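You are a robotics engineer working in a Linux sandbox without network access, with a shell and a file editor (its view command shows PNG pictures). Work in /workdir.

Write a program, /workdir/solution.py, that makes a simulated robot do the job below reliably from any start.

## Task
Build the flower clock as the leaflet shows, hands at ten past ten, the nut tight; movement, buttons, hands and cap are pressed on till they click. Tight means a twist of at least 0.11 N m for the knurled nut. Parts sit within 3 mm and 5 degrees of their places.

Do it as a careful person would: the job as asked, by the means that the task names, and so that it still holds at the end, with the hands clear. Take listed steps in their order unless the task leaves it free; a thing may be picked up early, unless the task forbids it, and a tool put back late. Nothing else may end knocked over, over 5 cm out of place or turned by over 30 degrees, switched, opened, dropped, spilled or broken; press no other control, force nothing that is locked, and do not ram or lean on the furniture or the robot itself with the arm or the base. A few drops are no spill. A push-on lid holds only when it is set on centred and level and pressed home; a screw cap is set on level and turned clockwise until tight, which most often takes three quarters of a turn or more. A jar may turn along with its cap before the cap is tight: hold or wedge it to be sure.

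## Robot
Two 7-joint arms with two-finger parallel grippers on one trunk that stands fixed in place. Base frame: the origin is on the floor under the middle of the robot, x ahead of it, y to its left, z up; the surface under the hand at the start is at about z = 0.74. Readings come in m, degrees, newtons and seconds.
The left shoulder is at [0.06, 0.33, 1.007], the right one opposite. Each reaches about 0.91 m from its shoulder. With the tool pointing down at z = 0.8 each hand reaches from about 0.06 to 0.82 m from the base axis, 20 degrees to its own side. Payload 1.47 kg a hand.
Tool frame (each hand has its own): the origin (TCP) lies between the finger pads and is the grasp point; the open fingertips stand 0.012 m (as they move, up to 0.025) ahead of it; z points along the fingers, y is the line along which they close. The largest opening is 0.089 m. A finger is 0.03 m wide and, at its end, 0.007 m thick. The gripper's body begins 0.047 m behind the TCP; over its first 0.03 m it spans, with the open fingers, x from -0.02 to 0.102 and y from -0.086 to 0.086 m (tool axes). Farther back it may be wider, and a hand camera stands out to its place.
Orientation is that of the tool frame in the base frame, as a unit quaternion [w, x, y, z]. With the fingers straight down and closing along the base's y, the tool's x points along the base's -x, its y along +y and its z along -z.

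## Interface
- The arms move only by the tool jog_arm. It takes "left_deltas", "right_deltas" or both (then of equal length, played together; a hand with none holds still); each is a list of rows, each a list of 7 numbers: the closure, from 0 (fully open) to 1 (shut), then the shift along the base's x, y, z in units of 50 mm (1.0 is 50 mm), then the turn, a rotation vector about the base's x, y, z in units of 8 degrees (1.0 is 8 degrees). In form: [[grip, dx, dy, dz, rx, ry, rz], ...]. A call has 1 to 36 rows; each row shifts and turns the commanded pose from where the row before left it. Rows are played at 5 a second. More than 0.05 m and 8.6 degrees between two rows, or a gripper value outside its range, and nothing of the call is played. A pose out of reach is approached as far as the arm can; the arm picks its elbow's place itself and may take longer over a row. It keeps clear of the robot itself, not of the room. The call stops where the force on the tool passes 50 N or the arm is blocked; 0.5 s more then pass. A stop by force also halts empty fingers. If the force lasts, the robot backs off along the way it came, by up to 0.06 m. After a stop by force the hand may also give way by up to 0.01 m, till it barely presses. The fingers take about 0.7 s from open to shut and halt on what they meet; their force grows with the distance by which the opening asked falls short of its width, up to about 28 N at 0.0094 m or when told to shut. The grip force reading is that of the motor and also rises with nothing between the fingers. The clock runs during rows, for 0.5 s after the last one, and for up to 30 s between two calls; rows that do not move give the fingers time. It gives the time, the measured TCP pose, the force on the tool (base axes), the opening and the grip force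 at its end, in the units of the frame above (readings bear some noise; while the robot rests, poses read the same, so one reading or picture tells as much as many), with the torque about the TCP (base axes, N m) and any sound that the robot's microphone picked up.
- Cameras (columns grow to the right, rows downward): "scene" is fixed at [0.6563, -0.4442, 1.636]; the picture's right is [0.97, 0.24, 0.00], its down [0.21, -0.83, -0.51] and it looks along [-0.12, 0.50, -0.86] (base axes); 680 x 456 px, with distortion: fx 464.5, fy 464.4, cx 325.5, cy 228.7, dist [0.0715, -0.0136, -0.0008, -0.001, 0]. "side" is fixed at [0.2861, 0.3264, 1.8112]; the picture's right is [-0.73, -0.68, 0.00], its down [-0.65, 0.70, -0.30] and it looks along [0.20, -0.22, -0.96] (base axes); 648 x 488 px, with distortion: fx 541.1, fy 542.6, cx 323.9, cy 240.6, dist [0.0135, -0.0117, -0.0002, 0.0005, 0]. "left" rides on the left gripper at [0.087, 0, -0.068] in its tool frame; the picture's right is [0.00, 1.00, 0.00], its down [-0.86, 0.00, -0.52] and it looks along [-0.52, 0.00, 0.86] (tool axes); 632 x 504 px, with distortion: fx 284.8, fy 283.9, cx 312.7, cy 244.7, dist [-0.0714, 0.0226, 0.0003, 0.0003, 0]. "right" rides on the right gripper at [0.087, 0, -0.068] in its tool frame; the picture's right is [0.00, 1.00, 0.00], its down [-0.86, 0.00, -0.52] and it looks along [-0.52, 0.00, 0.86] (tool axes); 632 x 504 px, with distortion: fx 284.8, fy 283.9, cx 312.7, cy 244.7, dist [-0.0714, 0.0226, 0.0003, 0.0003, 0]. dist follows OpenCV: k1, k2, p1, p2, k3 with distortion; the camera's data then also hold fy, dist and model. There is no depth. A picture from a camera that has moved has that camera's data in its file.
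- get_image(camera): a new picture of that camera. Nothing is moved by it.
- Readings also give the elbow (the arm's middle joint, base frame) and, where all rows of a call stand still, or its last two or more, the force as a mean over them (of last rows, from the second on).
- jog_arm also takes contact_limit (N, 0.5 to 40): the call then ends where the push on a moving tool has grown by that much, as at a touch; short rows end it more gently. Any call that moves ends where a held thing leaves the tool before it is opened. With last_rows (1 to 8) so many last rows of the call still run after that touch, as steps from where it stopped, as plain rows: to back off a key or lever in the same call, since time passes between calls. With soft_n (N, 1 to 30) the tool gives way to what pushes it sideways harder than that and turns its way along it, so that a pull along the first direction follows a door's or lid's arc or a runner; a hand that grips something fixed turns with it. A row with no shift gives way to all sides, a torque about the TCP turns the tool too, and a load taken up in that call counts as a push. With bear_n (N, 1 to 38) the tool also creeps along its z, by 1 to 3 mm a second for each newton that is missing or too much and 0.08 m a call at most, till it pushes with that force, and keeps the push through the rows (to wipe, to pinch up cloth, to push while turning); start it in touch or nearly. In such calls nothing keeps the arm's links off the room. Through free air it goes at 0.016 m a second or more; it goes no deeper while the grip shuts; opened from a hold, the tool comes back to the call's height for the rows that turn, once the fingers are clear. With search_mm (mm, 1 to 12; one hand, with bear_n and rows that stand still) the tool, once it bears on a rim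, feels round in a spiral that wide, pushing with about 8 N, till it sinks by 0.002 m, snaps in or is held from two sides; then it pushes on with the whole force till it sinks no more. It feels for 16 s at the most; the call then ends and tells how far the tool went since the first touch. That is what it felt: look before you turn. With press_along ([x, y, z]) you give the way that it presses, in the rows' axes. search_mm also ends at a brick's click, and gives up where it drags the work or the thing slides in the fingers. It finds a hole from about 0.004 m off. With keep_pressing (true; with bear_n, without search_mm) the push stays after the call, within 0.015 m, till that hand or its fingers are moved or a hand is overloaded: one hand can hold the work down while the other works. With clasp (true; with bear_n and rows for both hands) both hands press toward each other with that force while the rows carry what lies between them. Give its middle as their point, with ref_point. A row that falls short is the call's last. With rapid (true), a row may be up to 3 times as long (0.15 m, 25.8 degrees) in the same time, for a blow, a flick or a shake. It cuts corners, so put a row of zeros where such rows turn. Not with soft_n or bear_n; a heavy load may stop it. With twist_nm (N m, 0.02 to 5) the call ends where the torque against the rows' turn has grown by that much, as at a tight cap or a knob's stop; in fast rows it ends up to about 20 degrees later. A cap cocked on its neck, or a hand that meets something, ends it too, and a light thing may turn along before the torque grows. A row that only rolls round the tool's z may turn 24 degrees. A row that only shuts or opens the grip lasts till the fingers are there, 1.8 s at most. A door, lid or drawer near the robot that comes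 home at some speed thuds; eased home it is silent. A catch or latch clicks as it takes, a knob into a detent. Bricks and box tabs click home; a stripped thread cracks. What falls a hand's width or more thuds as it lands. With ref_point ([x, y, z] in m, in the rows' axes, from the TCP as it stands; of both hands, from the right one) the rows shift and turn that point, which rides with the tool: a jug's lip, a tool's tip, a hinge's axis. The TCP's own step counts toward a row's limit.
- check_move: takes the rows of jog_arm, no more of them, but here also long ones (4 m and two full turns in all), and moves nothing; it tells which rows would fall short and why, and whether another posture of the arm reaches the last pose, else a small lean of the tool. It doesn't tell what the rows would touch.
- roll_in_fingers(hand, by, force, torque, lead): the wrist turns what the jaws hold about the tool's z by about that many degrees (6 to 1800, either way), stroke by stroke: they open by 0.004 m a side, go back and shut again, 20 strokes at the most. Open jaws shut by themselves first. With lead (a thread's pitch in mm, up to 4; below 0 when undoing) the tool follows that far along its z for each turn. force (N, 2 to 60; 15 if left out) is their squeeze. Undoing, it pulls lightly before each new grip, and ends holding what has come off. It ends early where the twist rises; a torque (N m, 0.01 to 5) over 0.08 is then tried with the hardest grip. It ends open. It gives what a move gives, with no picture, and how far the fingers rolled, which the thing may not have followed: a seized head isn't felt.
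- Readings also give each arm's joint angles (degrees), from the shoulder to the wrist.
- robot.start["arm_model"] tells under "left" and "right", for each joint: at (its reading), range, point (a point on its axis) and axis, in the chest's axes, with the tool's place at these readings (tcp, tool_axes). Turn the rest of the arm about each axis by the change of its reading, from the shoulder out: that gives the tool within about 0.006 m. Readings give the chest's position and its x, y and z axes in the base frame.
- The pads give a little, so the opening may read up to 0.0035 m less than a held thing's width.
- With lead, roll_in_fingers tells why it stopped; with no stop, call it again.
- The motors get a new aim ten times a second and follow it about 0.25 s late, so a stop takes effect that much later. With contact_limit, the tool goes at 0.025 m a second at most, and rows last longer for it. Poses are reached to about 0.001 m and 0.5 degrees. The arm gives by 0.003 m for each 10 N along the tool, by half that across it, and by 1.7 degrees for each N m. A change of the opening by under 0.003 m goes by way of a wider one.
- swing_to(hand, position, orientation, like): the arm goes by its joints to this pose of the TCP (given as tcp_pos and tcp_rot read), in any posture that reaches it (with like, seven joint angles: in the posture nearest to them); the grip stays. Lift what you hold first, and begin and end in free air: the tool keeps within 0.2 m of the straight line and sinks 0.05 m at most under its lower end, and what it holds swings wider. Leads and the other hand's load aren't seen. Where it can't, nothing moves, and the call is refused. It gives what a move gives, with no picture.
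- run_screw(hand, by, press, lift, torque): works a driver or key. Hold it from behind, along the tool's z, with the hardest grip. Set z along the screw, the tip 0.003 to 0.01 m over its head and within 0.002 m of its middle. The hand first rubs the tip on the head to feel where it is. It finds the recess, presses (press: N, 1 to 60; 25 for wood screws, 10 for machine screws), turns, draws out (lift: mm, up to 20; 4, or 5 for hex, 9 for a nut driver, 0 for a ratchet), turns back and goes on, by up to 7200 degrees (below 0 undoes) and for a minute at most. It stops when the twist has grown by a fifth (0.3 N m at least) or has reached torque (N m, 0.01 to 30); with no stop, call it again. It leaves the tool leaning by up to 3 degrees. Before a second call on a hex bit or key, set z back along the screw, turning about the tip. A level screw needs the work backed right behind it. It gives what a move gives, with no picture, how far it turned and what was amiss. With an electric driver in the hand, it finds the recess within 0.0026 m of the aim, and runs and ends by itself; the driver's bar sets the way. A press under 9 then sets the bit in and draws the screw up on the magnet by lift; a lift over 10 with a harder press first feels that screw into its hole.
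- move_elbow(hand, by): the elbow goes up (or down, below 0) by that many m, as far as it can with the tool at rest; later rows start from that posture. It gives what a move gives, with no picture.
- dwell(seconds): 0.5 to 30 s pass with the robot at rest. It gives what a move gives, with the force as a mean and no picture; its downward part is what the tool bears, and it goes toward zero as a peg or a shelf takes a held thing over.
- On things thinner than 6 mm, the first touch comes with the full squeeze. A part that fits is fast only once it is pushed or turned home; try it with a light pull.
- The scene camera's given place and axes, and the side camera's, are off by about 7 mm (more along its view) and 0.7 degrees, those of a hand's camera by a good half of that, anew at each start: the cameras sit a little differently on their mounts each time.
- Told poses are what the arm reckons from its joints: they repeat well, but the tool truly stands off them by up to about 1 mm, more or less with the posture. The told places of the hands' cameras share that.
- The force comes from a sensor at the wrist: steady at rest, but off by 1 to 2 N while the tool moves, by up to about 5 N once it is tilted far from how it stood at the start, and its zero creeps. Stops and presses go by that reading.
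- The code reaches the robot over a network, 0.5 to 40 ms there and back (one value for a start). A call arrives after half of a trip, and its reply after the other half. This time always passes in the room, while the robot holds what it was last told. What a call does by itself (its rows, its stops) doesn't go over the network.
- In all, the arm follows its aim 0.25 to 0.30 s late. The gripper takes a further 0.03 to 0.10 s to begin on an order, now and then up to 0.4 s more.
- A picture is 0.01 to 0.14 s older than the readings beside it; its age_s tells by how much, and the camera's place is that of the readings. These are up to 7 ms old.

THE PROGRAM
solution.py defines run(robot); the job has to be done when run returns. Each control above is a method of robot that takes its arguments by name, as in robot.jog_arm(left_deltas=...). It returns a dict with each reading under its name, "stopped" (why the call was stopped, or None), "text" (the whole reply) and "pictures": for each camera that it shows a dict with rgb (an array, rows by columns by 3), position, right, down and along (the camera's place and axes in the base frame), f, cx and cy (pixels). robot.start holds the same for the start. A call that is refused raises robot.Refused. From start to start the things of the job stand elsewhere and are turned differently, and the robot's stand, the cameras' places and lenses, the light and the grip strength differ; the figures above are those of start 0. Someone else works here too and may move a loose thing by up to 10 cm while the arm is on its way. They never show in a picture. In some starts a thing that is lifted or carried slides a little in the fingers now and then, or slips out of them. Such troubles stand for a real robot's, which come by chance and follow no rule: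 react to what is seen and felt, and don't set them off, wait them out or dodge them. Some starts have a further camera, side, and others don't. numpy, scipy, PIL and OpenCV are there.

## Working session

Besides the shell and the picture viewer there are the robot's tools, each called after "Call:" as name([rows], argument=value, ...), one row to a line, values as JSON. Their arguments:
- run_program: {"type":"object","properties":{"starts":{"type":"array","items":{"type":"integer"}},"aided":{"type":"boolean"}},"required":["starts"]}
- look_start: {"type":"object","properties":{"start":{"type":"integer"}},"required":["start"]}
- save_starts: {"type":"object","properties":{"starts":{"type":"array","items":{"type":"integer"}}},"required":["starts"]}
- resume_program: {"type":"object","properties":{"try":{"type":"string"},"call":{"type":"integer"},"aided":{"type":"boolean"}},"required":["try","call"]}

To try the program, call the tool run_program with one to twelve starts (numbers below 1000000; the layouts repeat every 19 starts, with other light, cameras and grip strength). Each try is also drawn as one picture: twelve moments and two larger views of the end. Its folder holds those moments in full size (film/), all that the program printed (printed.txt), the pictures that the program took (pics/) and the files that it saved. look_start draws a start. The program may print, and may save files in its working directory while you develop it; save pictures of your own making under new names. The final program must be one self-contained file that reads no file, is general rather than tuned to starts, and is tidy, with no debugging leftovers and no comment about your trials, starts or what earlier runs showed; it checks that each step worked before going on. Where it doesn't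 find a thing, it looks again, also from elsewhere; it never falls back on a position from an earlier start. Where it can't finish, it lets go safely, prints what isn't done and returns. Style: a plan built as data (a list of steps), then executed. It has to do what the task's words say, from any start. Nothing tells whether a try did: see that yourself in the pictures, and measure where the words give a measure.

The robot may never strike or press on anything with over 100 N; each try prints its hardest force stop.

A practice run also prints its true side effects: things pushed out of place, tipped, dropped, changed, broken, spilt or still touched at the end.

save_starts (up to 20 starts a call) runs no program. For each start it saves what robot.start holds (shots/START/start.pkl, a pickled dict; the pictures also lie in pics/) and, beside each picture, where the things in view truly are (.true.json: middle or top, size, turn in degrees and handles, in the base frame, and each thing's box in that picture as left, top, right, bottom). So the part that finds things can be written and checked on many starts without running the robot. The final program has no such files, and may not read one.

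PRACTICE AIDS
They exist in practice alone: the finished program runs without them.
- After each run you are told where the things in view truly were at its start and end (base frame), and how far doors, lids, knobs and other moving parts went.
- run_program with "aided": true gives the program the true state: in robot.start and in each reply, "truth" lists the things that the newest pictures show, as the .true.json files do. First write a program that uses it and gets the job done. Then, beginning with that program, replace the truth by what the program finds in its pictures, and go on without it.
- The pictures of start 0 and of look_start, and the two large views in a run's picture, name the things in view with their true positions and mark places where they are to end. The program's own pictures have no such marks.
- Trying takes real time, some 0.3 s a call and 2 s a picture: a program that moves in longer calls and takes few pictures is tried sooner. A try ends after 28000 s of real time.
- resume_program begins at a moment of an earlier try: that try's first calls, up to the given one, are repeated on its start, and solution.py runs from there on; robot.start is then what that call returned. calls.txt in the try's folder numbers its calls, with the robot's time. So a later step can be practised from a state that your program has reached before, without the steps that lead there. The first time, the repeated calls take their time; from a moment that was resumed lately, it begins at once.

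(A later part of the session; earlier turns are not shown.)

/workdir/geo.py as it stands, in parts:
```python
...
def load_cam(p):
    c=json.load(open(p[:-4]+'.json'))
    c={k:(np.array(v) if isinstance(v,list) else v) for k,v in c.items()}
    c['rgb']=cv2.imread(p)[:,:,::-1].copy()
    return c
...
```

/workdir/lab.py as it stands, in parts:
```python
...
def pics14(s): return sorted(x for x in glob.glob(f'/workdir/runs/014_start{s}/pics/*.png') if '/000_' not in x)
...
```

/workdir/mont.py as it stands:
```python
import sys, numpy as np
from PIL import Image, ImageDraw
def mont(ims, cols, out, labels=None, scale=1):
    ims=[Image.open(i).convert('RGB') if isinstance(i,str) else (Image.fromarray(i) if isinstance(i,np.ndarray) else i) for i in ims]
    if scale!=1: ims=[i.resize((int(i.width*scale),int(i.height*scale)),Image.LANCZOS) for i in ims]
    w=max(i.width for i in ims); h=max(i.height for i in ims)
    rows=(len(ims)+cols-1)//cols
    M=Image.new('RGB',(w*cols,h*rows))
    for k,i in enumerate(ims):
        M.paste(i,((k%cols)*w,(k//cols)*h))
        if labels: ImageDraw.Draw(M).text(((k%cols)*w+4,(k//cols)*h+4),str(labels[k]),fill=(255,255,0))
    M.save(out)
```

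View /workdir/v/m.png

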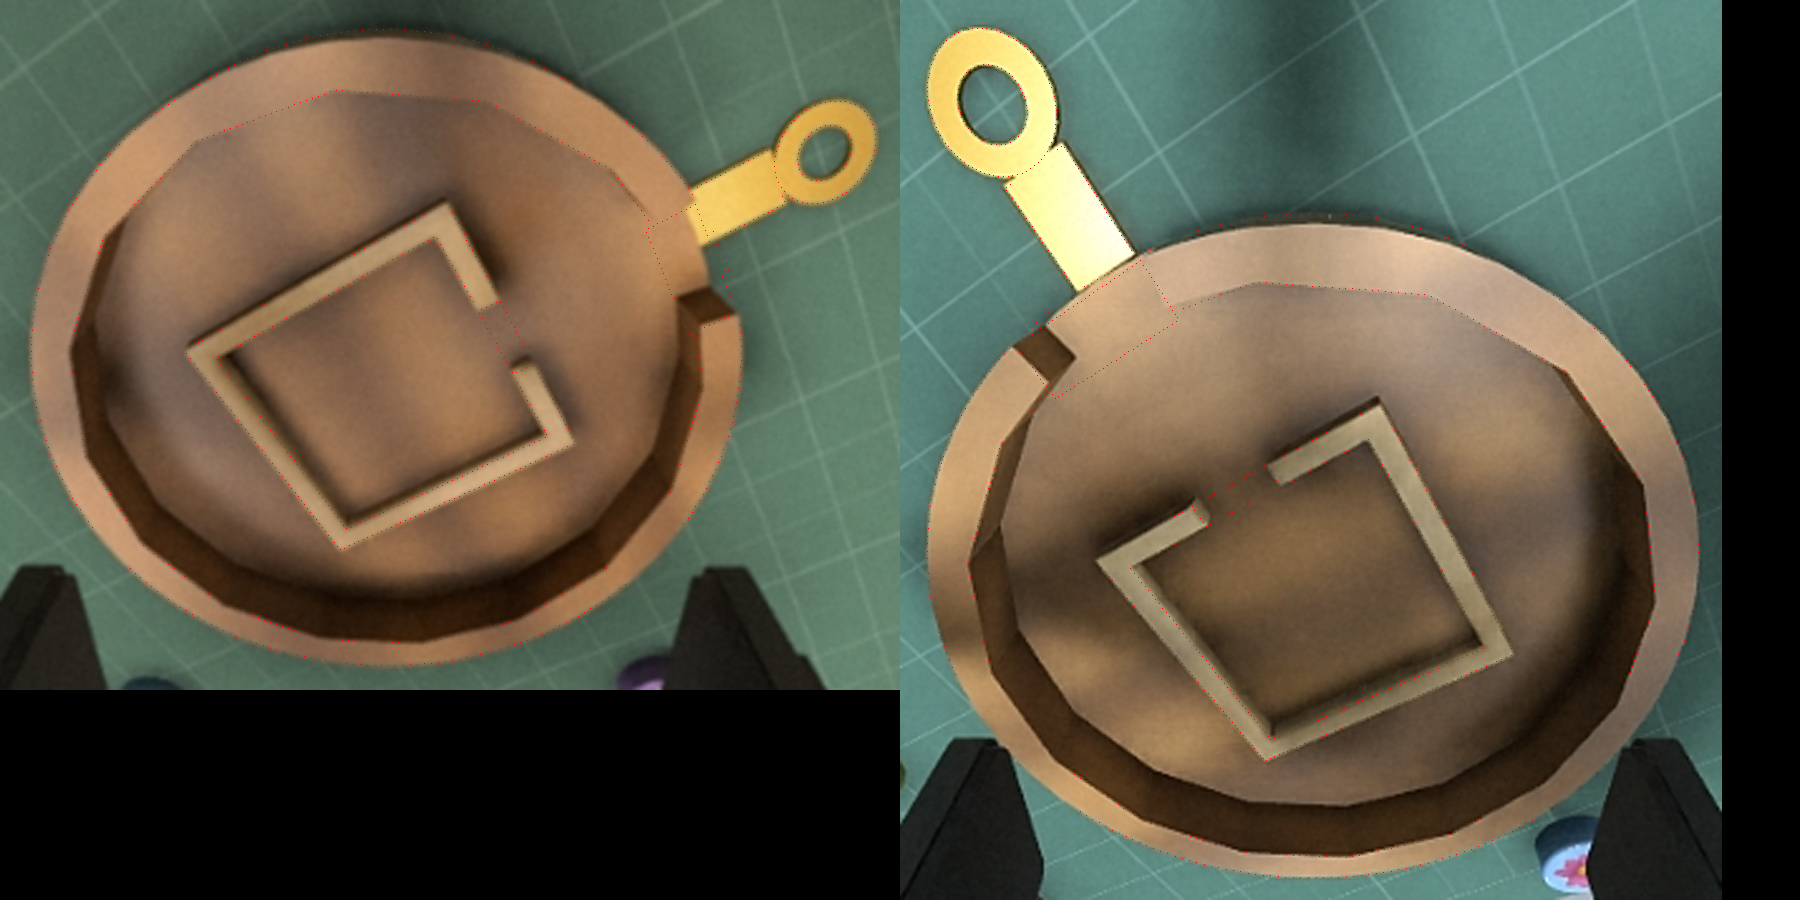

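```bash
cd /workdir && ls && cat src/a_head.py
```

```text
__pycache__
dev.py
dims.py
fitdev.py
geo.py
lab.py
mont.py
pics
runs
shots
solution.py
src
start0
t1.py
t2.py
t3.py
t4.py
t5.py
t6.py
t7.py
t8.py
t9.py
v
"""Builds the flower clock: movement, washers, dial, nut, twelve buttons, two hands and the cap.

Every part is found with the hand cameras by fitting its known shape to the edges in the pictures.
The job is a list of steps (make_plan); each step is carried out, checked and, if need be, repeated.
Lengths are in metres, angles in degrees, forces in newtons.
"""
import cv2
import numpy as np
from scipy.spatial.transform import Rotation

MM = 0.001
UP = np.array([0.0, 0.0, 1.0])


# ---------------------------------------------------------------- geometry

def unit(v):
    v = np.asarray(v, float)
    return v / max(np.linalg.norm(v), 1e-12)


def wrap(angle):
    return (angle + 180.0) % 360.0 - 180.0


def heading(angle):
    return np.array([np.cos(np.radians(angle)), np.sin(np.radians(angle)), 0.0])


def azimuth(v):
    return float(np.degrees(np.arctan2(v[1], v[0])))


def flat(v):
    return float(np.hypot(v[0], v[1]))


def turn(rotation_vector):
    return Rotation.from_rotvec(rotation_vector, degrees=True).as_matrix()


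def turn_of(matrix):
    return Rotation.from_matrix(matrix).as_rotvec(degrees=True)


class Pose:
    """A rigid frame: origin p, axes in the columns of R."""

    def __init__(self, p=(0, 0, 0), R=None):
        self.p = np.array(p, float)
        self.R = np.eye(3) if R is None else np.array(R, float)

    @classmethod
    def level(cls, p, yaw=0.0):
        return cls(p, turn(UP * yaw))

    def __call__(self, points):
        return np.asarray(points, float) @ self.R.T + self.p

    def __mul__(self, other):
        return Pose(self(other.p), self.R @ other.R)

    def inverse(self):
        return Pose(-self.R.T @ self.p, self.R.T)

    def shifted(self, by):
        return Pose(self.p + by, self.R)

    def nudged(self, step):
        """Shifted by step[:3] and turned about its origin by step[3:], both in the outer axes."""
        return Pose(self.p + step[:3], turn(step[3:]) @ self.R)

    @property
    def yaw(self):
        return azimuth(self.R[:, 0])

    @property
    def tilt(self):
        return float(np.degrees(np.arccos(np.clip(self.R[2, 2], -1, 1))))


def circle(radius, z=0.0, centre=(0, 0), count=72):
    a = np.linspace(0, 2 * np.pi, count, endpoint=False)
    return np.c_[centre[0] + radius * np.cos(a), centre[1] + radius * np.sin(a), np.full(count, z)]


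def lathe(profile, centre=(0, 0), count=72):
    """Points of a round body; profile lists (radius, height) in mm."""
    return np.vstack([circle(r * MM, z * MM, centre, count) for r, z in profile])


def box(xs, ys, zs):
    """Corners of a box whose bounds are given in mm."""
    return np.array([(x, y, z) for x in xs for y in ys for z in zs]) * MM
```

```bash
cd /workdir && cat src/b_view.py && cat lab.py && cat dims.py
```

```text
# ---------------------------------------------------------------- pictures

class View:
    """One picture with the pose of its camera, and a mask of what is hidden in it."""

    def __init__(self, picture, correction=Pose()):
        self.rgb = np.ascontiguousarray(picture["rgb"])
        u, _, vt = np.linalg.svd(np.array([picture["right"], picture["down"], picture["along"]]).T)
        self.told = Pose(picture["position"], u @ vt)
        self.camera = self.told * correction
        self.focal = np.array([picture["f"], picture.get("fy", picture["f"])])
        self.centre = np.array([picture["cx"], picture["cy"]])
        self.distortion = np.array(picture.get("dist", np.zeros(5)), float)
        self.smooth = cv2.GaussianBlur(self.rgb.astype(np.float32), (0, 0), 0.7)
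        self.hidden = np.zeros(self.rgb.shape[:2], np.uint8)

    def project(self, points):
        """Pixels of points; those behind the camera or far to its side land outside the picture."""
        q = (np.asarray(points, float) - self.camera.p) @ self.camera.R
        depth = np.maximum(q[..., 2], 1e-3)
        x, y = q[..., 0] / depth, q[..., 1] / depth
        k1, k2, p1, p2, k3 = self.distortion
        r = np.minimum(x * x + y * y, 3.0)
        bent = [x * k + 2 * p1 * x * y + p2 * (r + 2 * x * x), y * k + p1 * (r + 2 * y * y) + 2 * p2 * x * y]
        return np.clip(np.stack(bent, -1), -20, 20) * self.focal + self.centre

    def on_plane(self, pixel, z):
        """The point at height z that a pixel shows."""
        plain = (np.array(pixel, float).reshape(1, 1, 2) - self.centre) / self.focal
        ray = self.camera.R @ np.append(cv2.undistortPoints(plain, np.eye(3), self.distortion), 1.0)
        return self.camera.p + ray * (z - self.camera.p[2]) / ray[2]

    def shows(self, pixels, hidden=None):
        """Which of the pixels lie inside the picture and are not hidden."""
        hidden = self.hidden if hidden is None else hidden
        column, row = np.moveaxis(np.round(pixels).astype(int), -1, 0)
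        inside = (column > 3) & (row > 3) & (column < hidden.shape[1] - 4) & (row < hidden.shape[0] - 4)
        return inside & (hidden[row * inside, column * inside] == 0)

    def cover(self, mask, solid, margin):
        """Marks in mask what a convex solid hides, widened by margin pixels."""
        hull = cv2.convexHull(np.round(self.project(solid) * 8).astype(np.int32))
        cv2.fillConvexPoly(mask, hull, 1, shift=3)
        cv2.polylines(mask, [hull], True, 1, 2 * margin + 1, shift=3)

    def outline(self, solids, behind=()):
        """Points on the visible outlines of convex solids (listed from front to back), their pixels
        and the outward normals there. The solids of behind's owner stand in front of them all."""
        hidden = self.hidden.copy()
        for solid in behind:
            self.cover(hidden, solid, 2)
        found = [(np.zeros((0, 3)), np.zeros((0, 2)), np.zeros((0, 2)))]
        for solid in solids:
            q = (solid - self.camera.p) @ self.camera.R
            if q[:, 2].min() < 0.02:
                continue
            plain = (q[:, :2] / q[:, 2:] * self.focal).astype(np.float32)
            a = cv2.convexHull(plain, returnPoints=False).ravel()
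            b = np.roll(a, -1)
            lengths = np.maximum(np.linalg.norm(plain[b] - plain[a], axis=1), 1e-6)
            ends = np.cumsum(lengths)
            count = int(np.clip(ends[-1] / 2, 8, 300))
            along = (np.arange(count) + 0.5) * ends[-1] / count
            k = np.minimum(np.searchsorted(ends, along), len(a) - 1)
            side = solid[b[k]] - solid[a[k]]
            points = solid[b[k]] - side * ((ends[k] - along) / lengths[k])[:, None]
            pixels = self.project(points)
            tangents = self.project(points + 0.01 * side) - pixels
            normals = tangents[:, ::-1] * [1, -1] / np.maximum(np.linalg.norm(tangents, axis=1), 1e-9)[:, None]
            seen = self.shows(pixels, hidden)
            found.append((points[seen], pixels[seen], normals[seen]))
            self.cover(hidden, solid, 1)
        return [np.vstack(column) for column in zip(*found)]

    def edges(self, pixels, normals, reach):
        """Along each normal: the distance to the likeliest edge, its contrast, and whether it gets brighter."""
        t = np.arange(-reach - 1.5, reach + 1.6, 0.5)
        profile = sample(self.smooth, pixels[:, None] + normals[:, None] * t[:, None], cv2.INTER_CUBIC)
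        change = profile[:, 2:] - profile[:, :-2]
        slope, t = np.linalg.norm(change, axis=2), t[1:-1]
        peak = (slope[:, 1:-1] >= slope[:, :-2]) & (slope[:, 1:-1] >= slope[:, 2:])
        merit = peak * np.sqrt(slope[:, 1:-1]) * np.exp(-(t[1:-1] / reach) ** 2)
        i, k = np.arange(len(pixels)), merit.argmax(1) + 1
        before, top, after = slope[i, k - 1], slope[i, k], slope[i, k + 1]
        distance = t[k] + np.clip(0.25 * (before - after) / np.minimum(before - 2 * top + after, -1e-6), -0.5, 0.5)
        return distance, top * (merit.max(1) > 0), np.sign(change[i, k].sum(1))

    def best_shift(self, pixels, normals, radius):
        """The shift of an outline, up to radius pixels, that lays most of it on edges; and how much (0 to 1)."""
        if not hasattr(self, "gradient"):
            shade = np.log(self.smooth + 25)
            self.gradient = np.dstack([cv2.Sobel(shade, cv2.CV_32F, dx, 1 - dx) / 8 for dx in (1, 0)])
        every = slice(None, None, 1 + len(pixels) // 160)
        pixels, normals = pixels[every], normals[every].astype(np.float32)
        steps = np.arange(-radius, radius + 1)
        shifts = np.stack(np.meshgrid(steps, steps), -1).reshape(-1, 2)
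        moved = np.clip(np.round(pixels).astype(int) + shifts[:, None], 0, np.array(self.hidden.shape[::-1]) - 1)
        g = self.gradient[moved[..., 1], moved[..., 0]]
        across = np.linalg.norm(g[..., :3] * normals[:, :1] + g[..., 3:] * normals[:, 1:], axis=2)
        along = np.linalg.norm(g[..., :3] * normals[:, 1:] - g[..., 3:] * normals[:, :1], axis=2)
        excess = np.maximum(across - 1.5 * along, 0)
        score = (excess / (excess + 0.06)).mean(1)
        best = np.argmax(score * (1 - 0.1 * (shifts ** 2).sum(1) / max(radius, 1) ** 2))
        return shifts[best], float(score[best])


def sample(image, pixels, how=cv2.INTER_LINEAR):
    pixels = np.asarray(pixels, np.float32)
    return cv2.remap(image, pixels[..., 0], pixels[..., 1], how, borderMode=cv2.BORDER_REPLICATE)


class Fit:
    """The pose at which a shape's outlines lie on the edges of the views, near a guess.

    spread gives the guess's doubt: three lengths and three angles along the given axes.
    support is the share of the visible outline that found an edge, count its number of points.
    """

    def __init__(self, views, shape, guess, spread, axes=np.eye(3), behind=(), reaches=(4, 3, 2, 2, 1.5)):
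        scale = np.zeros((7, 7))
        scale[:3, :3], scale[3:6, 3:6], scale[6, 6] = axes * spread[:3], axes * spread[3:], 0.3
        state = np.zeros(7)
        self.pose, self.support, self.count, self.covariance = guess, 0.0, 0, scale[:6] @ scale[:6].T
        for reach in reaches:
            rows, misses, weights = self.measure(views, [self.pose(solid) for solid in shape], behind, reach)
            if len(misses) < 8:
                self.support = 0.0
                return
            slope = rows @ scale
            misses = misses + slope[:, :6] @ state[:6]
            for _ in range(5):
                w = weights / (1 + ((misses - slope @ state) / (0.25 * reach)) ** 2) / 0.6 ** 2
                normal = slope.T @ (slope * w[:, None]) + np.eye(7)
                state = np.linalg.solve(normal, slope.T @ (w * misses))
            self.pose = guess.nudged((scale @ state)[:6])
            self.support = float(np.mean((np.abs(misses - slope @ state) < 0.8) & (weights > 0.2)))
            self.count = len(misses)
            self.covariance = scale[:6] @ np.linalg.solve(normal, scale[:6].T)
            self.bloom = state[6] * 0.3

    def measure(self, views, solids, behind, reach):
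        """For each outline point: how a shift, a turn and the bloom of bright areas move it across
        the outline, how far the edge lies from it, and how much that edge counts."""
        rows, misses, weights = [np.zeros((0, 7))], [np.zeros(0)], [np.zeros(0)]
        for view in views:
            points, pixels, normals = view.outline(solids, behind)
            if len(points) == 0:
                continue
            distance, contrast, brighter = view.edges(pixels, normals, reach)
            shift = np.stack([((view.project(points + 1e-5 * e) - pixels) * normals).sum(1) / 1e-5
                              for e in np.eye(3)], 1)
            rows.append(np.c_[shift, np.radians(np.cross(points - self.pose.p, shift)), -brighter])
            misses.append(distance)
            weights.append(np.clip((contrast - 2) / 12, 0, 1))
        return np.vstack(rows), np.concatenate(misses), np.concatenate(weights)


def roughly(view, shape, guesses, radius, behind=()):
    """Of the guesses, each shifted level by up to radius pixels, the one that lies best on edges."""
    best, best_score = guesses[0], 0.0
    for guess in guesses:
        points, pixels, normals = view.outline([guess(solid) for solid in shape], behind)
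        if len(points) < 8:
            continue
        shift, score = view.best_shift(pixels, normals, radius)
        if score > best_score:
            middle = points.mean(0)
            moved = view.on_plane(view.project(middle) + shift, middle[2])
            best, best_score = guess.shifted(moved - middle), score
    return best, best_score
"""dev helpers on top of the src modules"""
import sys,glob,json,pickle,time,os
sys.path.insert(0,'/workdir')
for _f in sorted(glob.glob('/workdir/src/[a-y]_*.py')): exec(compile(open(_f).read(),_f,'exec'))
from geo import load_cam
from mont import mont
np.set_printoptions(precision=4,suppress=True,linewidth=200)
def fixpose(f): return Pose(f[:3],turn(f[3:]))
def pics14(s): return sorted(x for x in glob.glob(f'/workdir/runs/014_start{s}/pics/*.png') if '/000_' not in x)
def truth(s): 
    T={}
    for f in glob.glob(f'/workdir/shots/{s}/pics/*.true.json'):
        for t in json.load(open(f))['things']: T[(t['name'],tuple(t['centre']))]=t
    return list(T.values())
def dial_xy(s): return np.array([t for t in truth(s) if 'dial' in t['name']][0]['centre'][:2])
def draw(v,solids,size=500,pad=10,behind=(),box=None):
    P,uv,n=v.outline(solids,behind)
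    if len(uv)==0: return np.zeros((50,50,3),np.uint8)
    lo=np.maximum(uv.min(0)-pad,0).astype(int); hi=np.minimum(uv.max(0)+pad,v.rgb.shape[1::-1]).astype(int)
    if box is not None: lo,hi=np.array(box[:2]),np.array(box[2:])
    k=size/max(hi-lo)
    im=cv2.resize(v.rgb[lo[1]:hi[1],lo[0]:hi[0]],None,fx=k,fy=k,interpolation=cv2.INTER_CUBIC)
    if im.mean()<90: im=(255*(im/255.)**.6).astype(np.uint8)
    for p in uv: cv2.circle(im,tuple(((p-lo+.5)*k-.5).round().astype(int).tolist()),1 if k>3 else 0,(255,0,0),-1)
    return im
def ortho(v,pose,z,half,res,c=(0,0)):
    n=int(2*half/res); g=(np.arange(n)-(n-1)/2)*res
    X=c[0]-g[:,None]+0*g[None]; Y=c[1]-g[None]+0*g[:,None]
    return sample(v.rgb,v.project(pose(np.dstack([X,Y,np.full_like(X,z)]))),cv2.INTER_CUBIC)
def grid(im,half,res,step=.01,c=(0,0)):
    im=im.copy(); n=im.shape[0]
    for k in np.arange(-20,21):
        for ax in (0,1):
            i=int(round((n-1)/2-(k*step-c[ax])/res))
            if 0<=i<n:
                if ax==0: im[i,::4]=(255,0,0) if k==0 else (0,0,255)
                else: im[::4,i]=(255,0,0) if k==0 else (0,0,255)
    return im
"""joint refinement of shape sizes and per-view poses (dev)"""
from lab import *
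def samples(v,solids,behind=()):
    # outline points as (solid index, a, b, w) so that they follow the sizes
    P,uv,n=v.outline(solids,behind); out=[]
    A=[];B=[];off=0
    for s in solids:
        q=(s-v.camera.p)@v.camera.R; a=cv2.convexHull((q[:,:2]/q[:,2:]*284).astype(np.float32),returnPoints=False).ravel()
        A.append(a+off);B.append(np.roll(a,-1)+off); off+=len(s)
    A=np.concatenate(A);B=np.concatenate(B); S=np.vstack(solids); d=S[B]-S[A]
    w=np.clip(((P[:,None]-S[A])*d).sum(2)/np.maximum((d*d).sum(1),1e-16),0,1)
    k=np.linalg.norm(S[A]+w[...,None]*d-P[:,None],axis=2).argmin(1)
    return A[k],B[k],w[np.arange(len(P)),k][:,None],uv,n
def refine(groups,shape,d0,sig,spread,reaches=(3,2,2,1.5,1.5),behind=None):
    """groups: list of (views,pose)"""
    names=list(d0); d=np.array([d0[k] for k in names],float); s=np.array([sig.get(k,0) for k in names]); free=np.nonzero(s)[0]
    poses=[g[1] for g in groups]; G=len(groups); d00=d.copy(); tot=np.zeros((G,7)); sp=np.r_[spread,.3]
    for reach in reaches:
        Js=[];R=[];W=[]
        base=shape(**dict(zip(names,d)))
        pert=[np.vstack(shape(**dict(zip(names,d+np.eye(len(d))[k]*.01)))) for k in free]
        for gi,(views,_) in enumerate(groups):
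            for v in views:
                a,b,w,uv,n=samples(v,[poses[gi](x) for x in base],behind(gi) if behind else ())
                dist,con,br=v.edges(uv,n,reach)
                at=lambda S:S[a]*(1-w)+S[b]*w
                S0=at(np.vstack(base)); f=lambda P:((v.project(P)-uv)*n).sum(1); f0=f(poses[gi](S0))
                J=np.zeros((len(uv),len(free)+7*G))
                for i,p in enumerate(pert): J[:,i]=(f(poses[gi](at(p)))-f0)/.01*s[free[i]]
                for i in range(6): J[:,len(free)+7*gi+i]=(f(poses[gi].nudged(np.eye(6)[i]*sp[i]*1e-3)(S0))-f0)/1e-3
                J[:,len(free)+7*gi+6]=-br*.3
                Js.append(J);R.append(dist);W.append(np.clip((con-2)/12,0,1))
        J=np.vstack(Js);R=np.concatenate(R);W=np.concatenate(W)
        tot[:,6]=0; x0=np.r_[(d-d00)[free]/s[free],tot.ravel()]; R=R+J@x0; x=x0
        for it in range(6):
            w=W/(1+((R-J@x)/(.25*reach))**2)/.36; H=J.T@(J*w[:,None])+np.eye(len(x)); x=np.linalg.solve(H,J.T@(w*R))
        d[free]=d00[free]+x[:len(free)]*s[free]; tot=x[len(free):].reshape(G,7).copy()
        poses=[g[1].nudged((t*sp)[:6]) for g,t in zip(groups,tot)]
    sd=np.sqrt(np.diag(np.linalg.inv(H)))[:len(free)]*s[free]
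    print('med',np.median(abs(R-J@x)).round(3),'bloom',(tot[:,6]*.3).round(2)); print(', '.join(f'{names[k]}={d[k]:.2f}±{e:.2f}' for k,e in zip(free,sd)))
    return dict(zip(names,d)),poses
def oldmask(v):
    m=np.zeros_like(v.hidden)
    for poly in ([(215,280),(165,282),(140,340),(80,400),(0,440),(0,504),(140,504),(215,370)],[(455,280),(400,282),(400,360),(450,470),(480,504),(632,504),(632,450),(530,380)]):
        cv2.fillPoly(m,[np.array(poly)],1)
    m[455:]=1; v.hidden=m; return v
```

```bash
cd /workdir && cat dev.py && cat solution.py && cat t9.py
```

```text
import numpy as np, pickle, os
from scipy.spatial.transform import Rotation as Rot
DOWN=np.array([[-1.,0,0],[0,1,0],[0,0,-1]])
def Rz(a): return Rot.from_euler('z',a,degrees=True).as_matrix()
def Ry(a): return Rot.from_euler('y',a,degrees=True).as_matrix()
def Rx(a): return Rot.from_euler('x',a,degrees=True).as_matrix()
def q2R(q): return Rot.from_quat([q[1],q[2],q[3],q[0]]).as_matrix()
class Dev:
    def __init__(s,robot):
        s.r=robot; s.last=robot.start; s.grip={'left':0.,'right':0.}; s.n=0
    def pos(s,h): return np.array(s.last[h+'_tcp_pos'])
    def rot(s,h): return q2R(s.last[h+'_tcp_rot'])
    def rows(s,h,p,R=None,g=None,step=0.04,astep=7):
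        g=s.grip[h] if g is None else g
        d=np.array(p)-s.pos(h)
        w=np.zeros(3) if R is None else Rot.from_matrix(R@s.rot(h).T).as_rotvec(degrees=True)
        n=int(max(1,np.ceil(np.linalg.norm(d)/step),np.ceil(np.linalg.norm(w)/astep)))
        return [[g,*(d/n/0.05),*(w/n/8)]]*n
    def jog(s,h,rows,**k):
        s.grip[h]=rows[-1][0]
        for i in range(0,len(rows),36):
            s.last=s.r.jog_arm(**{h+'_deltas':[[float(x) for x in r] for r in rows[i:i+36]]},**k)
            if s.last['stopped']: break
        return s.last
    def go(s,h,p,R=None,g=None,step=0.04,astep=7,**k):
        return s.jog(h,s.rows(h,p,R,g,step,astep),**k)
    def setgrip(s,h,g): return s.jog(h,[[g,0,0,0,0,0,0]])
    def show(s,h,tag=''):
        L=s.last
        print(tag,h,'t',L['time'],'pos',L[h+'_tcp_pos'],'rot',L[h+'_tcp_rot'],'F',L[h+'_wrist_force'],'T',L[h+'_ft_torque'],'w',L[h+'_gripper_width'],'gf',L[h+'_grasp_force'],'q',L[h+'_joint angles'],'stop',L['stopped'])
    def pic(s,c):
        r=s.r.get_image(camera=c); return r['pictures'][c]
    def campos(s,campos,R):
        return np.array(campos)-R@np.array([0.087,0,-0.068])
    def extra(s):
        L=s.last
        return [l for l in L['text'].split('\n') if not l.startswith(('left_','right_','time','chest','left joints','right joints'))]
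    def br(s,h,tag):
        L=s.last
        print(f"{tag:12s} t{L['time']:.0f}",np.round(np.array(L[h+'_tcp_pos'])*1000,1).tolist(),'F',L[h+'_wrist_force'],'T',L[h+'_ft_torque'],'w',round(L[h+'_gripper_width']*1000,1),'gf',L[h+'_grasp_force'],'q7',L[h+'_joint angles'][6],[x[:130] for x in s.extra()] or '')
    def still(s,h,n=2): return [[s.grip[h],0,0,0,0,0,0]]*n
    def fine(s,h,p,R,n=2):
        for i in range(n):
            s.jog(h,s.rows(h,p,R,step=0.015)+s.still(h))
    def width(s,h,w): s.setgrip(h,float(np.clip(1-w/0.0888,0,1)))
    def turn_to(s,h,p,y0,y1):
        n=int(np.ceil(abs(y1-y0)/90)); p0=s.pos(h)
        for k in range(1,n+1): s.go(h,p0+(np.array(p)-p0)*k/n,Rz(y0+(y1-y0)*k/n)@DOWN)
def tip(w):
    a=np.arcsin((.035465-(.0888-w)/2)/.055); return .012+.055*np.cos(a)-.042039
import sys; sys.path.insert(0,'/workdir')
import os, time, numpy as np
from dev import *
def both(d,pl,pr):
    a=d.rows('left',*pl); b=d.rows('right',*pr); n=max(len(a),len(b))
    a=[[a[0][0],*(np.array(a[0][1:])*len(a)/n)]]*n; b=[[b[0][0],*(np.array(b[0][1:])*len(b)/n)]]*n
    f=lambda r:[[float(x) for x in y] for y in r]+[[0.]*7]
    d.last=d.r.jog_arm(left_deltas=f(a),right_deltas=f(b))
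def run(robot):
    d=Dev(robot); t=time.time(); print('wall',t)
    def walk(x):
        if isinstance(x,dict):
            if 'dial' in str(x.get('name','')): yield x
            else:
                for v in x.values(): yield from walk(v)
        elif isinstance(x,(list,tuple)):
            for v in x: yield from walk(v)
    D=next(walk(robot.start['truth'])); D=np.array(D['centre'])[:2]; C=D-[.01,.30]
    log=[]
    def pic(h):
        p=d.pic(h); log.append((h,p['position'],d.last[h+'_tcp_pos'],d.last[h+'_tcp_rot'],d.last[h+'_gripper_width']))
    both(d,([.45,.36,1.0],DOWN),([.45,-.28,1.0],DOWN)); pic('left'); pic('right')
    both(d,([.68,.36,1.0],DOWN),([.68,-.28,1.0],DOWN)); pic('left'); pic('right')
    both(d,([*D,.88],DOWN),([.66,-.02,1.0],DOWN)); pic('left'); pic('right')
    both(d,([*D,.86],Rz(90)@DOWN),([.45,.0,1.0],DOWN)); pic('left'); pic('right')
    both(d,([*D,.84],Rz(180)@DOWN),([.45,-.1,1.0],Rz(-60)@DOWN)); pic('left')
    h='left'; d.jog(h,d.rows(h,[D[0]-.06,D[1]-.155,.83],Rz(180)@DOWN)+d.still(h)); pic(h)
    d.go(h,[.42,.5,.98],Rz(120)@DOWN)
    h='right'
    for yaw,z in ((-30,.87),(-120,.85),(-210,.83)):
        d.jog(h,d.rows(h,[*C,z],Rz(yaw)@DOWN)+d.still(h)); pic(h)
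    d.go(h,[*C,.795],Rz(-180)@DOWN,g=1.); d.go(h,[*C,.775],Rz(-180)@DOWN,step=.002,contact_limit=2); d.br(h,'touch'); pic(h)
    d.go(h,[*C,.86]); d.jog(h,d.rows(h,[C[0]+.09,C[1]-.28,.85],Rz(-180)@DOWN,g=.5)+[[.5,0,0,0,0,0,0]]*2); pic(h)
    pickle.dump(log,open('log.pkl','wb')); print('wall',time.time(),time.time()-t,os.cpu_count())
from dims import *
import inspect
def case(R=78,h=25,ri=70,fo=33.8,fi=28.4,fz=13.5,g=8.85,hx=109,ho=10,hi=5.3,hz=6,ht=3,sw=6.3,n=13.2):
    return [box((fi,fo),(-g,g),(fz,)),box((-fi,fi),(-fi,fi),(fz,)),box((-fo,fo),(-fo,fo),(fz,)),
      box((ri-4,R-1.5),(-n,n),(h,)),lathe([(ri,h)],count=16),lathe([(R,0),(R,h)],count=144),
      lathe([(hi,hz)],(hx*MM,0),24),lathe([(ho,hz),(ho,hz-ht)],(hx*MM,0),36),box((R,hx-ho),(-sw,sw),(hz,))]
d0={k:p.default for k,p in inspect.signature(case).parameters.items()}
groups=[]
for s in range(1,13):
    D=dial_xy(s)-[.01,.3]; row=[]
    for i in (10,11,12):
        if s==9: continue
        v=oldmask(View(load_cam(pics14(s)[i]))); t=time.time()
        g,sc=roughly(v,case(),[Pose.level((*D,z),0) for z in (.742,.747,.752,.757)],25)
        f=Fit([v],case(),g,[.005]*3+[1,1,2],reaches=(8,6,4,3,2,1.5))
        row.append(f'{sc:.2f} {f.support:.2f} b{f.bloom:.2f} t{f.pose.tilt:.2f} y{f.pose.yaw:.2f}')
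        if s in (1,3,4,6,7,8): groups.append(([v],f.pose))
    print(s,' | '.join(row))
d,poses=refine(groups,case,d0,dict(h=1,ri=1,fo=1,fi=1,fz=1,g=1,hx=3,ho=1,hi=1,hz=4,ht=2,sw=1,n=1),[.002]*3+[1]*3,reaches=(6,5,4,3,2,2,1.5,1.5))
mont([draw(groups[k][0][0],[poses[k](x) for x in case(**d)],900) for k in (1,5)],2,'v/m.png')
```

View /workdir/start0/pics/000_scene.png

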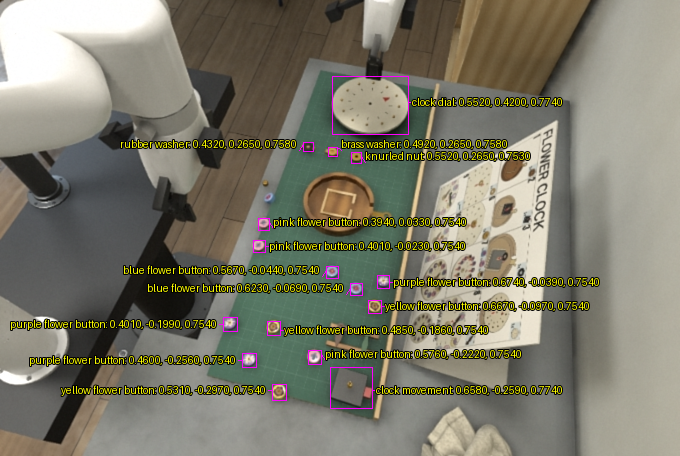

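```bash
cd /workdir && cat mont.py && python -c "
from lab import *
ims=[load_cam(p)['rgb'] for p in pics14(3)[:9]]
mont(ims,3,'v/m.png')
"; python - <<'E'
import pickle
s=pickle.load(open('/workdir/shots/3/start.pkl','rb'))
for k,v in s.items():
    if k=='pictures':
        for c,p in v.items(): print(c,{a:(b if a!='rgb' else b.shape) for a,b in p.items()})
    elif k=='text': print(len(v))
    else: print(k,str(v)[:700])
E
```

```text
import sys, numpy as np
from PIL import Image, ImageDraw
def mont(ims, cols, out, labels=None, scale=1):
    ims=[Image.open(i).convert('RGB') if isinstance(i,str) else (Image.fromarray(i) if isinstance(i,np.ndarray) else i) for i in ims]
    if scale!=1: ims=[i.resize((int(i.width*scale),int(i.height*scale)),Image.LANCZOS) for i in ims]
    w=max(i.width for i in ims); h=max(i.height for i in ims)
    rows=(len(ims)+cols-1)//cols
    M=Image.new('RGB',(w*cols,h*rows))
    for k,i in enumerate(ims):
        M.paste(i,((k%cols)*w,(k//cols)*h))
        if labels: ImageDraw.Draw(M).text(((k%cols)*w+4,(k//cols)*h+4),str(labels[k]),fill=(255,255,0))
    M.save(out)
stopped None
711
time 0.0
left_tcp_pos [0.425, 0.1828, 1.0146]
left_tcp_rot [0.0, 0.0, 1.0, 0.0]
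left_wrist_force [0.0, 0.0, 0.0]
left_ft_torque [0.0, 0.0, 0.0]
left_gripper_width 0.0887
left_grasp_force 0.0
left_joint angles [38.7, -16.7, -14.9, 125.6, -4.5, 70.6, -154.0]
left_elbow [0.041, 0.3632, 1.3018]
right_tcp_pos [0.5764, -0.2561, 0.9945]
right_tcp_rot [0.0, 0.0, 1.0, 0.0]
right_wrist_force [0.0, 0.0, 0.0]
right_ft_torque [0.0, 0.0, 0.0]
right_gripper_width 0.0887
right_grasp_force 0.1
right_joint angles [-58.3, 38.3, 86.9, 99.1, -38.7, 81.0, -145.1]
right_elbow [0.201, -0.4588, 1.2349]
chest position [-0.0, 0.0001, 1.0069]
chest axes [[1.0, 0.0004, 0.0], [-0.0004, 1.0, 0.0], [0.0, 0.0, 1.0]]
scene {'position': array([0.3749, 0.8455, 1.4265]), 'right': array([-0.9613, -0.2754,  0.    ]), 'down': array([-0.1796,  0.6269, -0.7581]), 'along': array([ 0.2088, -0.7288, -0.6521]), 'f': 512.2, 'cx': 325.5, 'cy': 228.7, 'fy': 512.1, 'dist': array([ 0.0715, -0.0136, -0.0008, -0.001 ,  0.    ]), 'model': 'radial', 'age_s': 0.102, 'rgb': (456, 680, 3)}
right {'position': array([ 0.4898, -0.2574,  1.0629]), 'right': array([ 1.e-04,  1.e+00, -0.e+00]), 'down': array([ 8.561e-01, -1.000e-04,  5.168e-01]), 'along': array([ 5.168e-01, -1.000e-04, -8.561e-01]), 'f': 284.8, 'cx': 312.7, 'cy': 244.7, 'fy': 283.9, 'dist': array([-0.0714,  0.0226,  0.0003,  0.0003,  0.    ]), 'model': 'radial', 'age_s': 0.037, 'rgb': (504, 632, 3)}
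left {'position': array([0.3398, 0.1837, 1.0827]), 'right': array([2.e-04, 1.e+00, 1.e-04]), 'down': array([ 8.561e-01, -2.000e-04,  5.169e-01]), 'along': array([ 0.5169,  0.    , -0.8561]), 'f': 284.8, 'cx': 312.7, 'cy': 244.7, 'fy': 283.9, 'dist': array([-0.0714,  0.0226,  0.0003,  0.0003,  0.    ]), 'model': 'radial', 'age_s': 0.028, 'rgb': (504, 632, 3)}
side {'position': array([0.3964, 0.2489, 1.8346]), 'right': array([-0.7564, -0.6541,  0.    ]), 'down': array([-0.6333,  0.7324, -0.2502]), 'along': array([ 0.1637, -0.1893, -0.9682]), 'f': 510.5, 'cx': 323.9, 'cy': 240.6, 'fy': 512.0, 'dist': array([ 0.0135, -0.0117, -0.0002,  0.0005,  0.    ]), 'model': 'radial', 'age_s': 0.047, 'rgb': (488, 648, 3)}
arm_model {'left': {'at': [38.74, -16.7, -14.89, 125.62, -4.5, 70.61, -154.03], 'range': [[-175.0, 175.0], [-116.0, 118.0], [-175.0, 175.0], [-3.0, 181.0], [-175.0, 175.0], [-95.0, 178.0], [-175.0, 175.0]], 'point': [[0.06, 0.33, 0.0], [0.06, 0.33, 0.0], [-0.0057, 0.3827, 0.2806], [0.0407, 0.3628, 0.2952], [0.3569, 0.2157, 0.2543], [0.3569, 0.2157, 0.2543], [0.4252, 0.1825, 0.1573]], 'axis': [[0.0, 0.0, -1.0], [0.6258, 0.78, 0.0], [0.2241, -0.1798, -0.9578], [0.4128, 0.9078, -0.0739], [-0.8482, 0.4127, 0.3321], [0.4376, 0.8992, 0.0001], [0.0001, -0.0002, 1.0]], 'slides': [False, False, False, False, False, False, False], 'tcp': [0.4252, 0.1825, 0.0075], 'tool_axes': [[-1.0, -0.0004, 0.0001], [-0.0004,
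```

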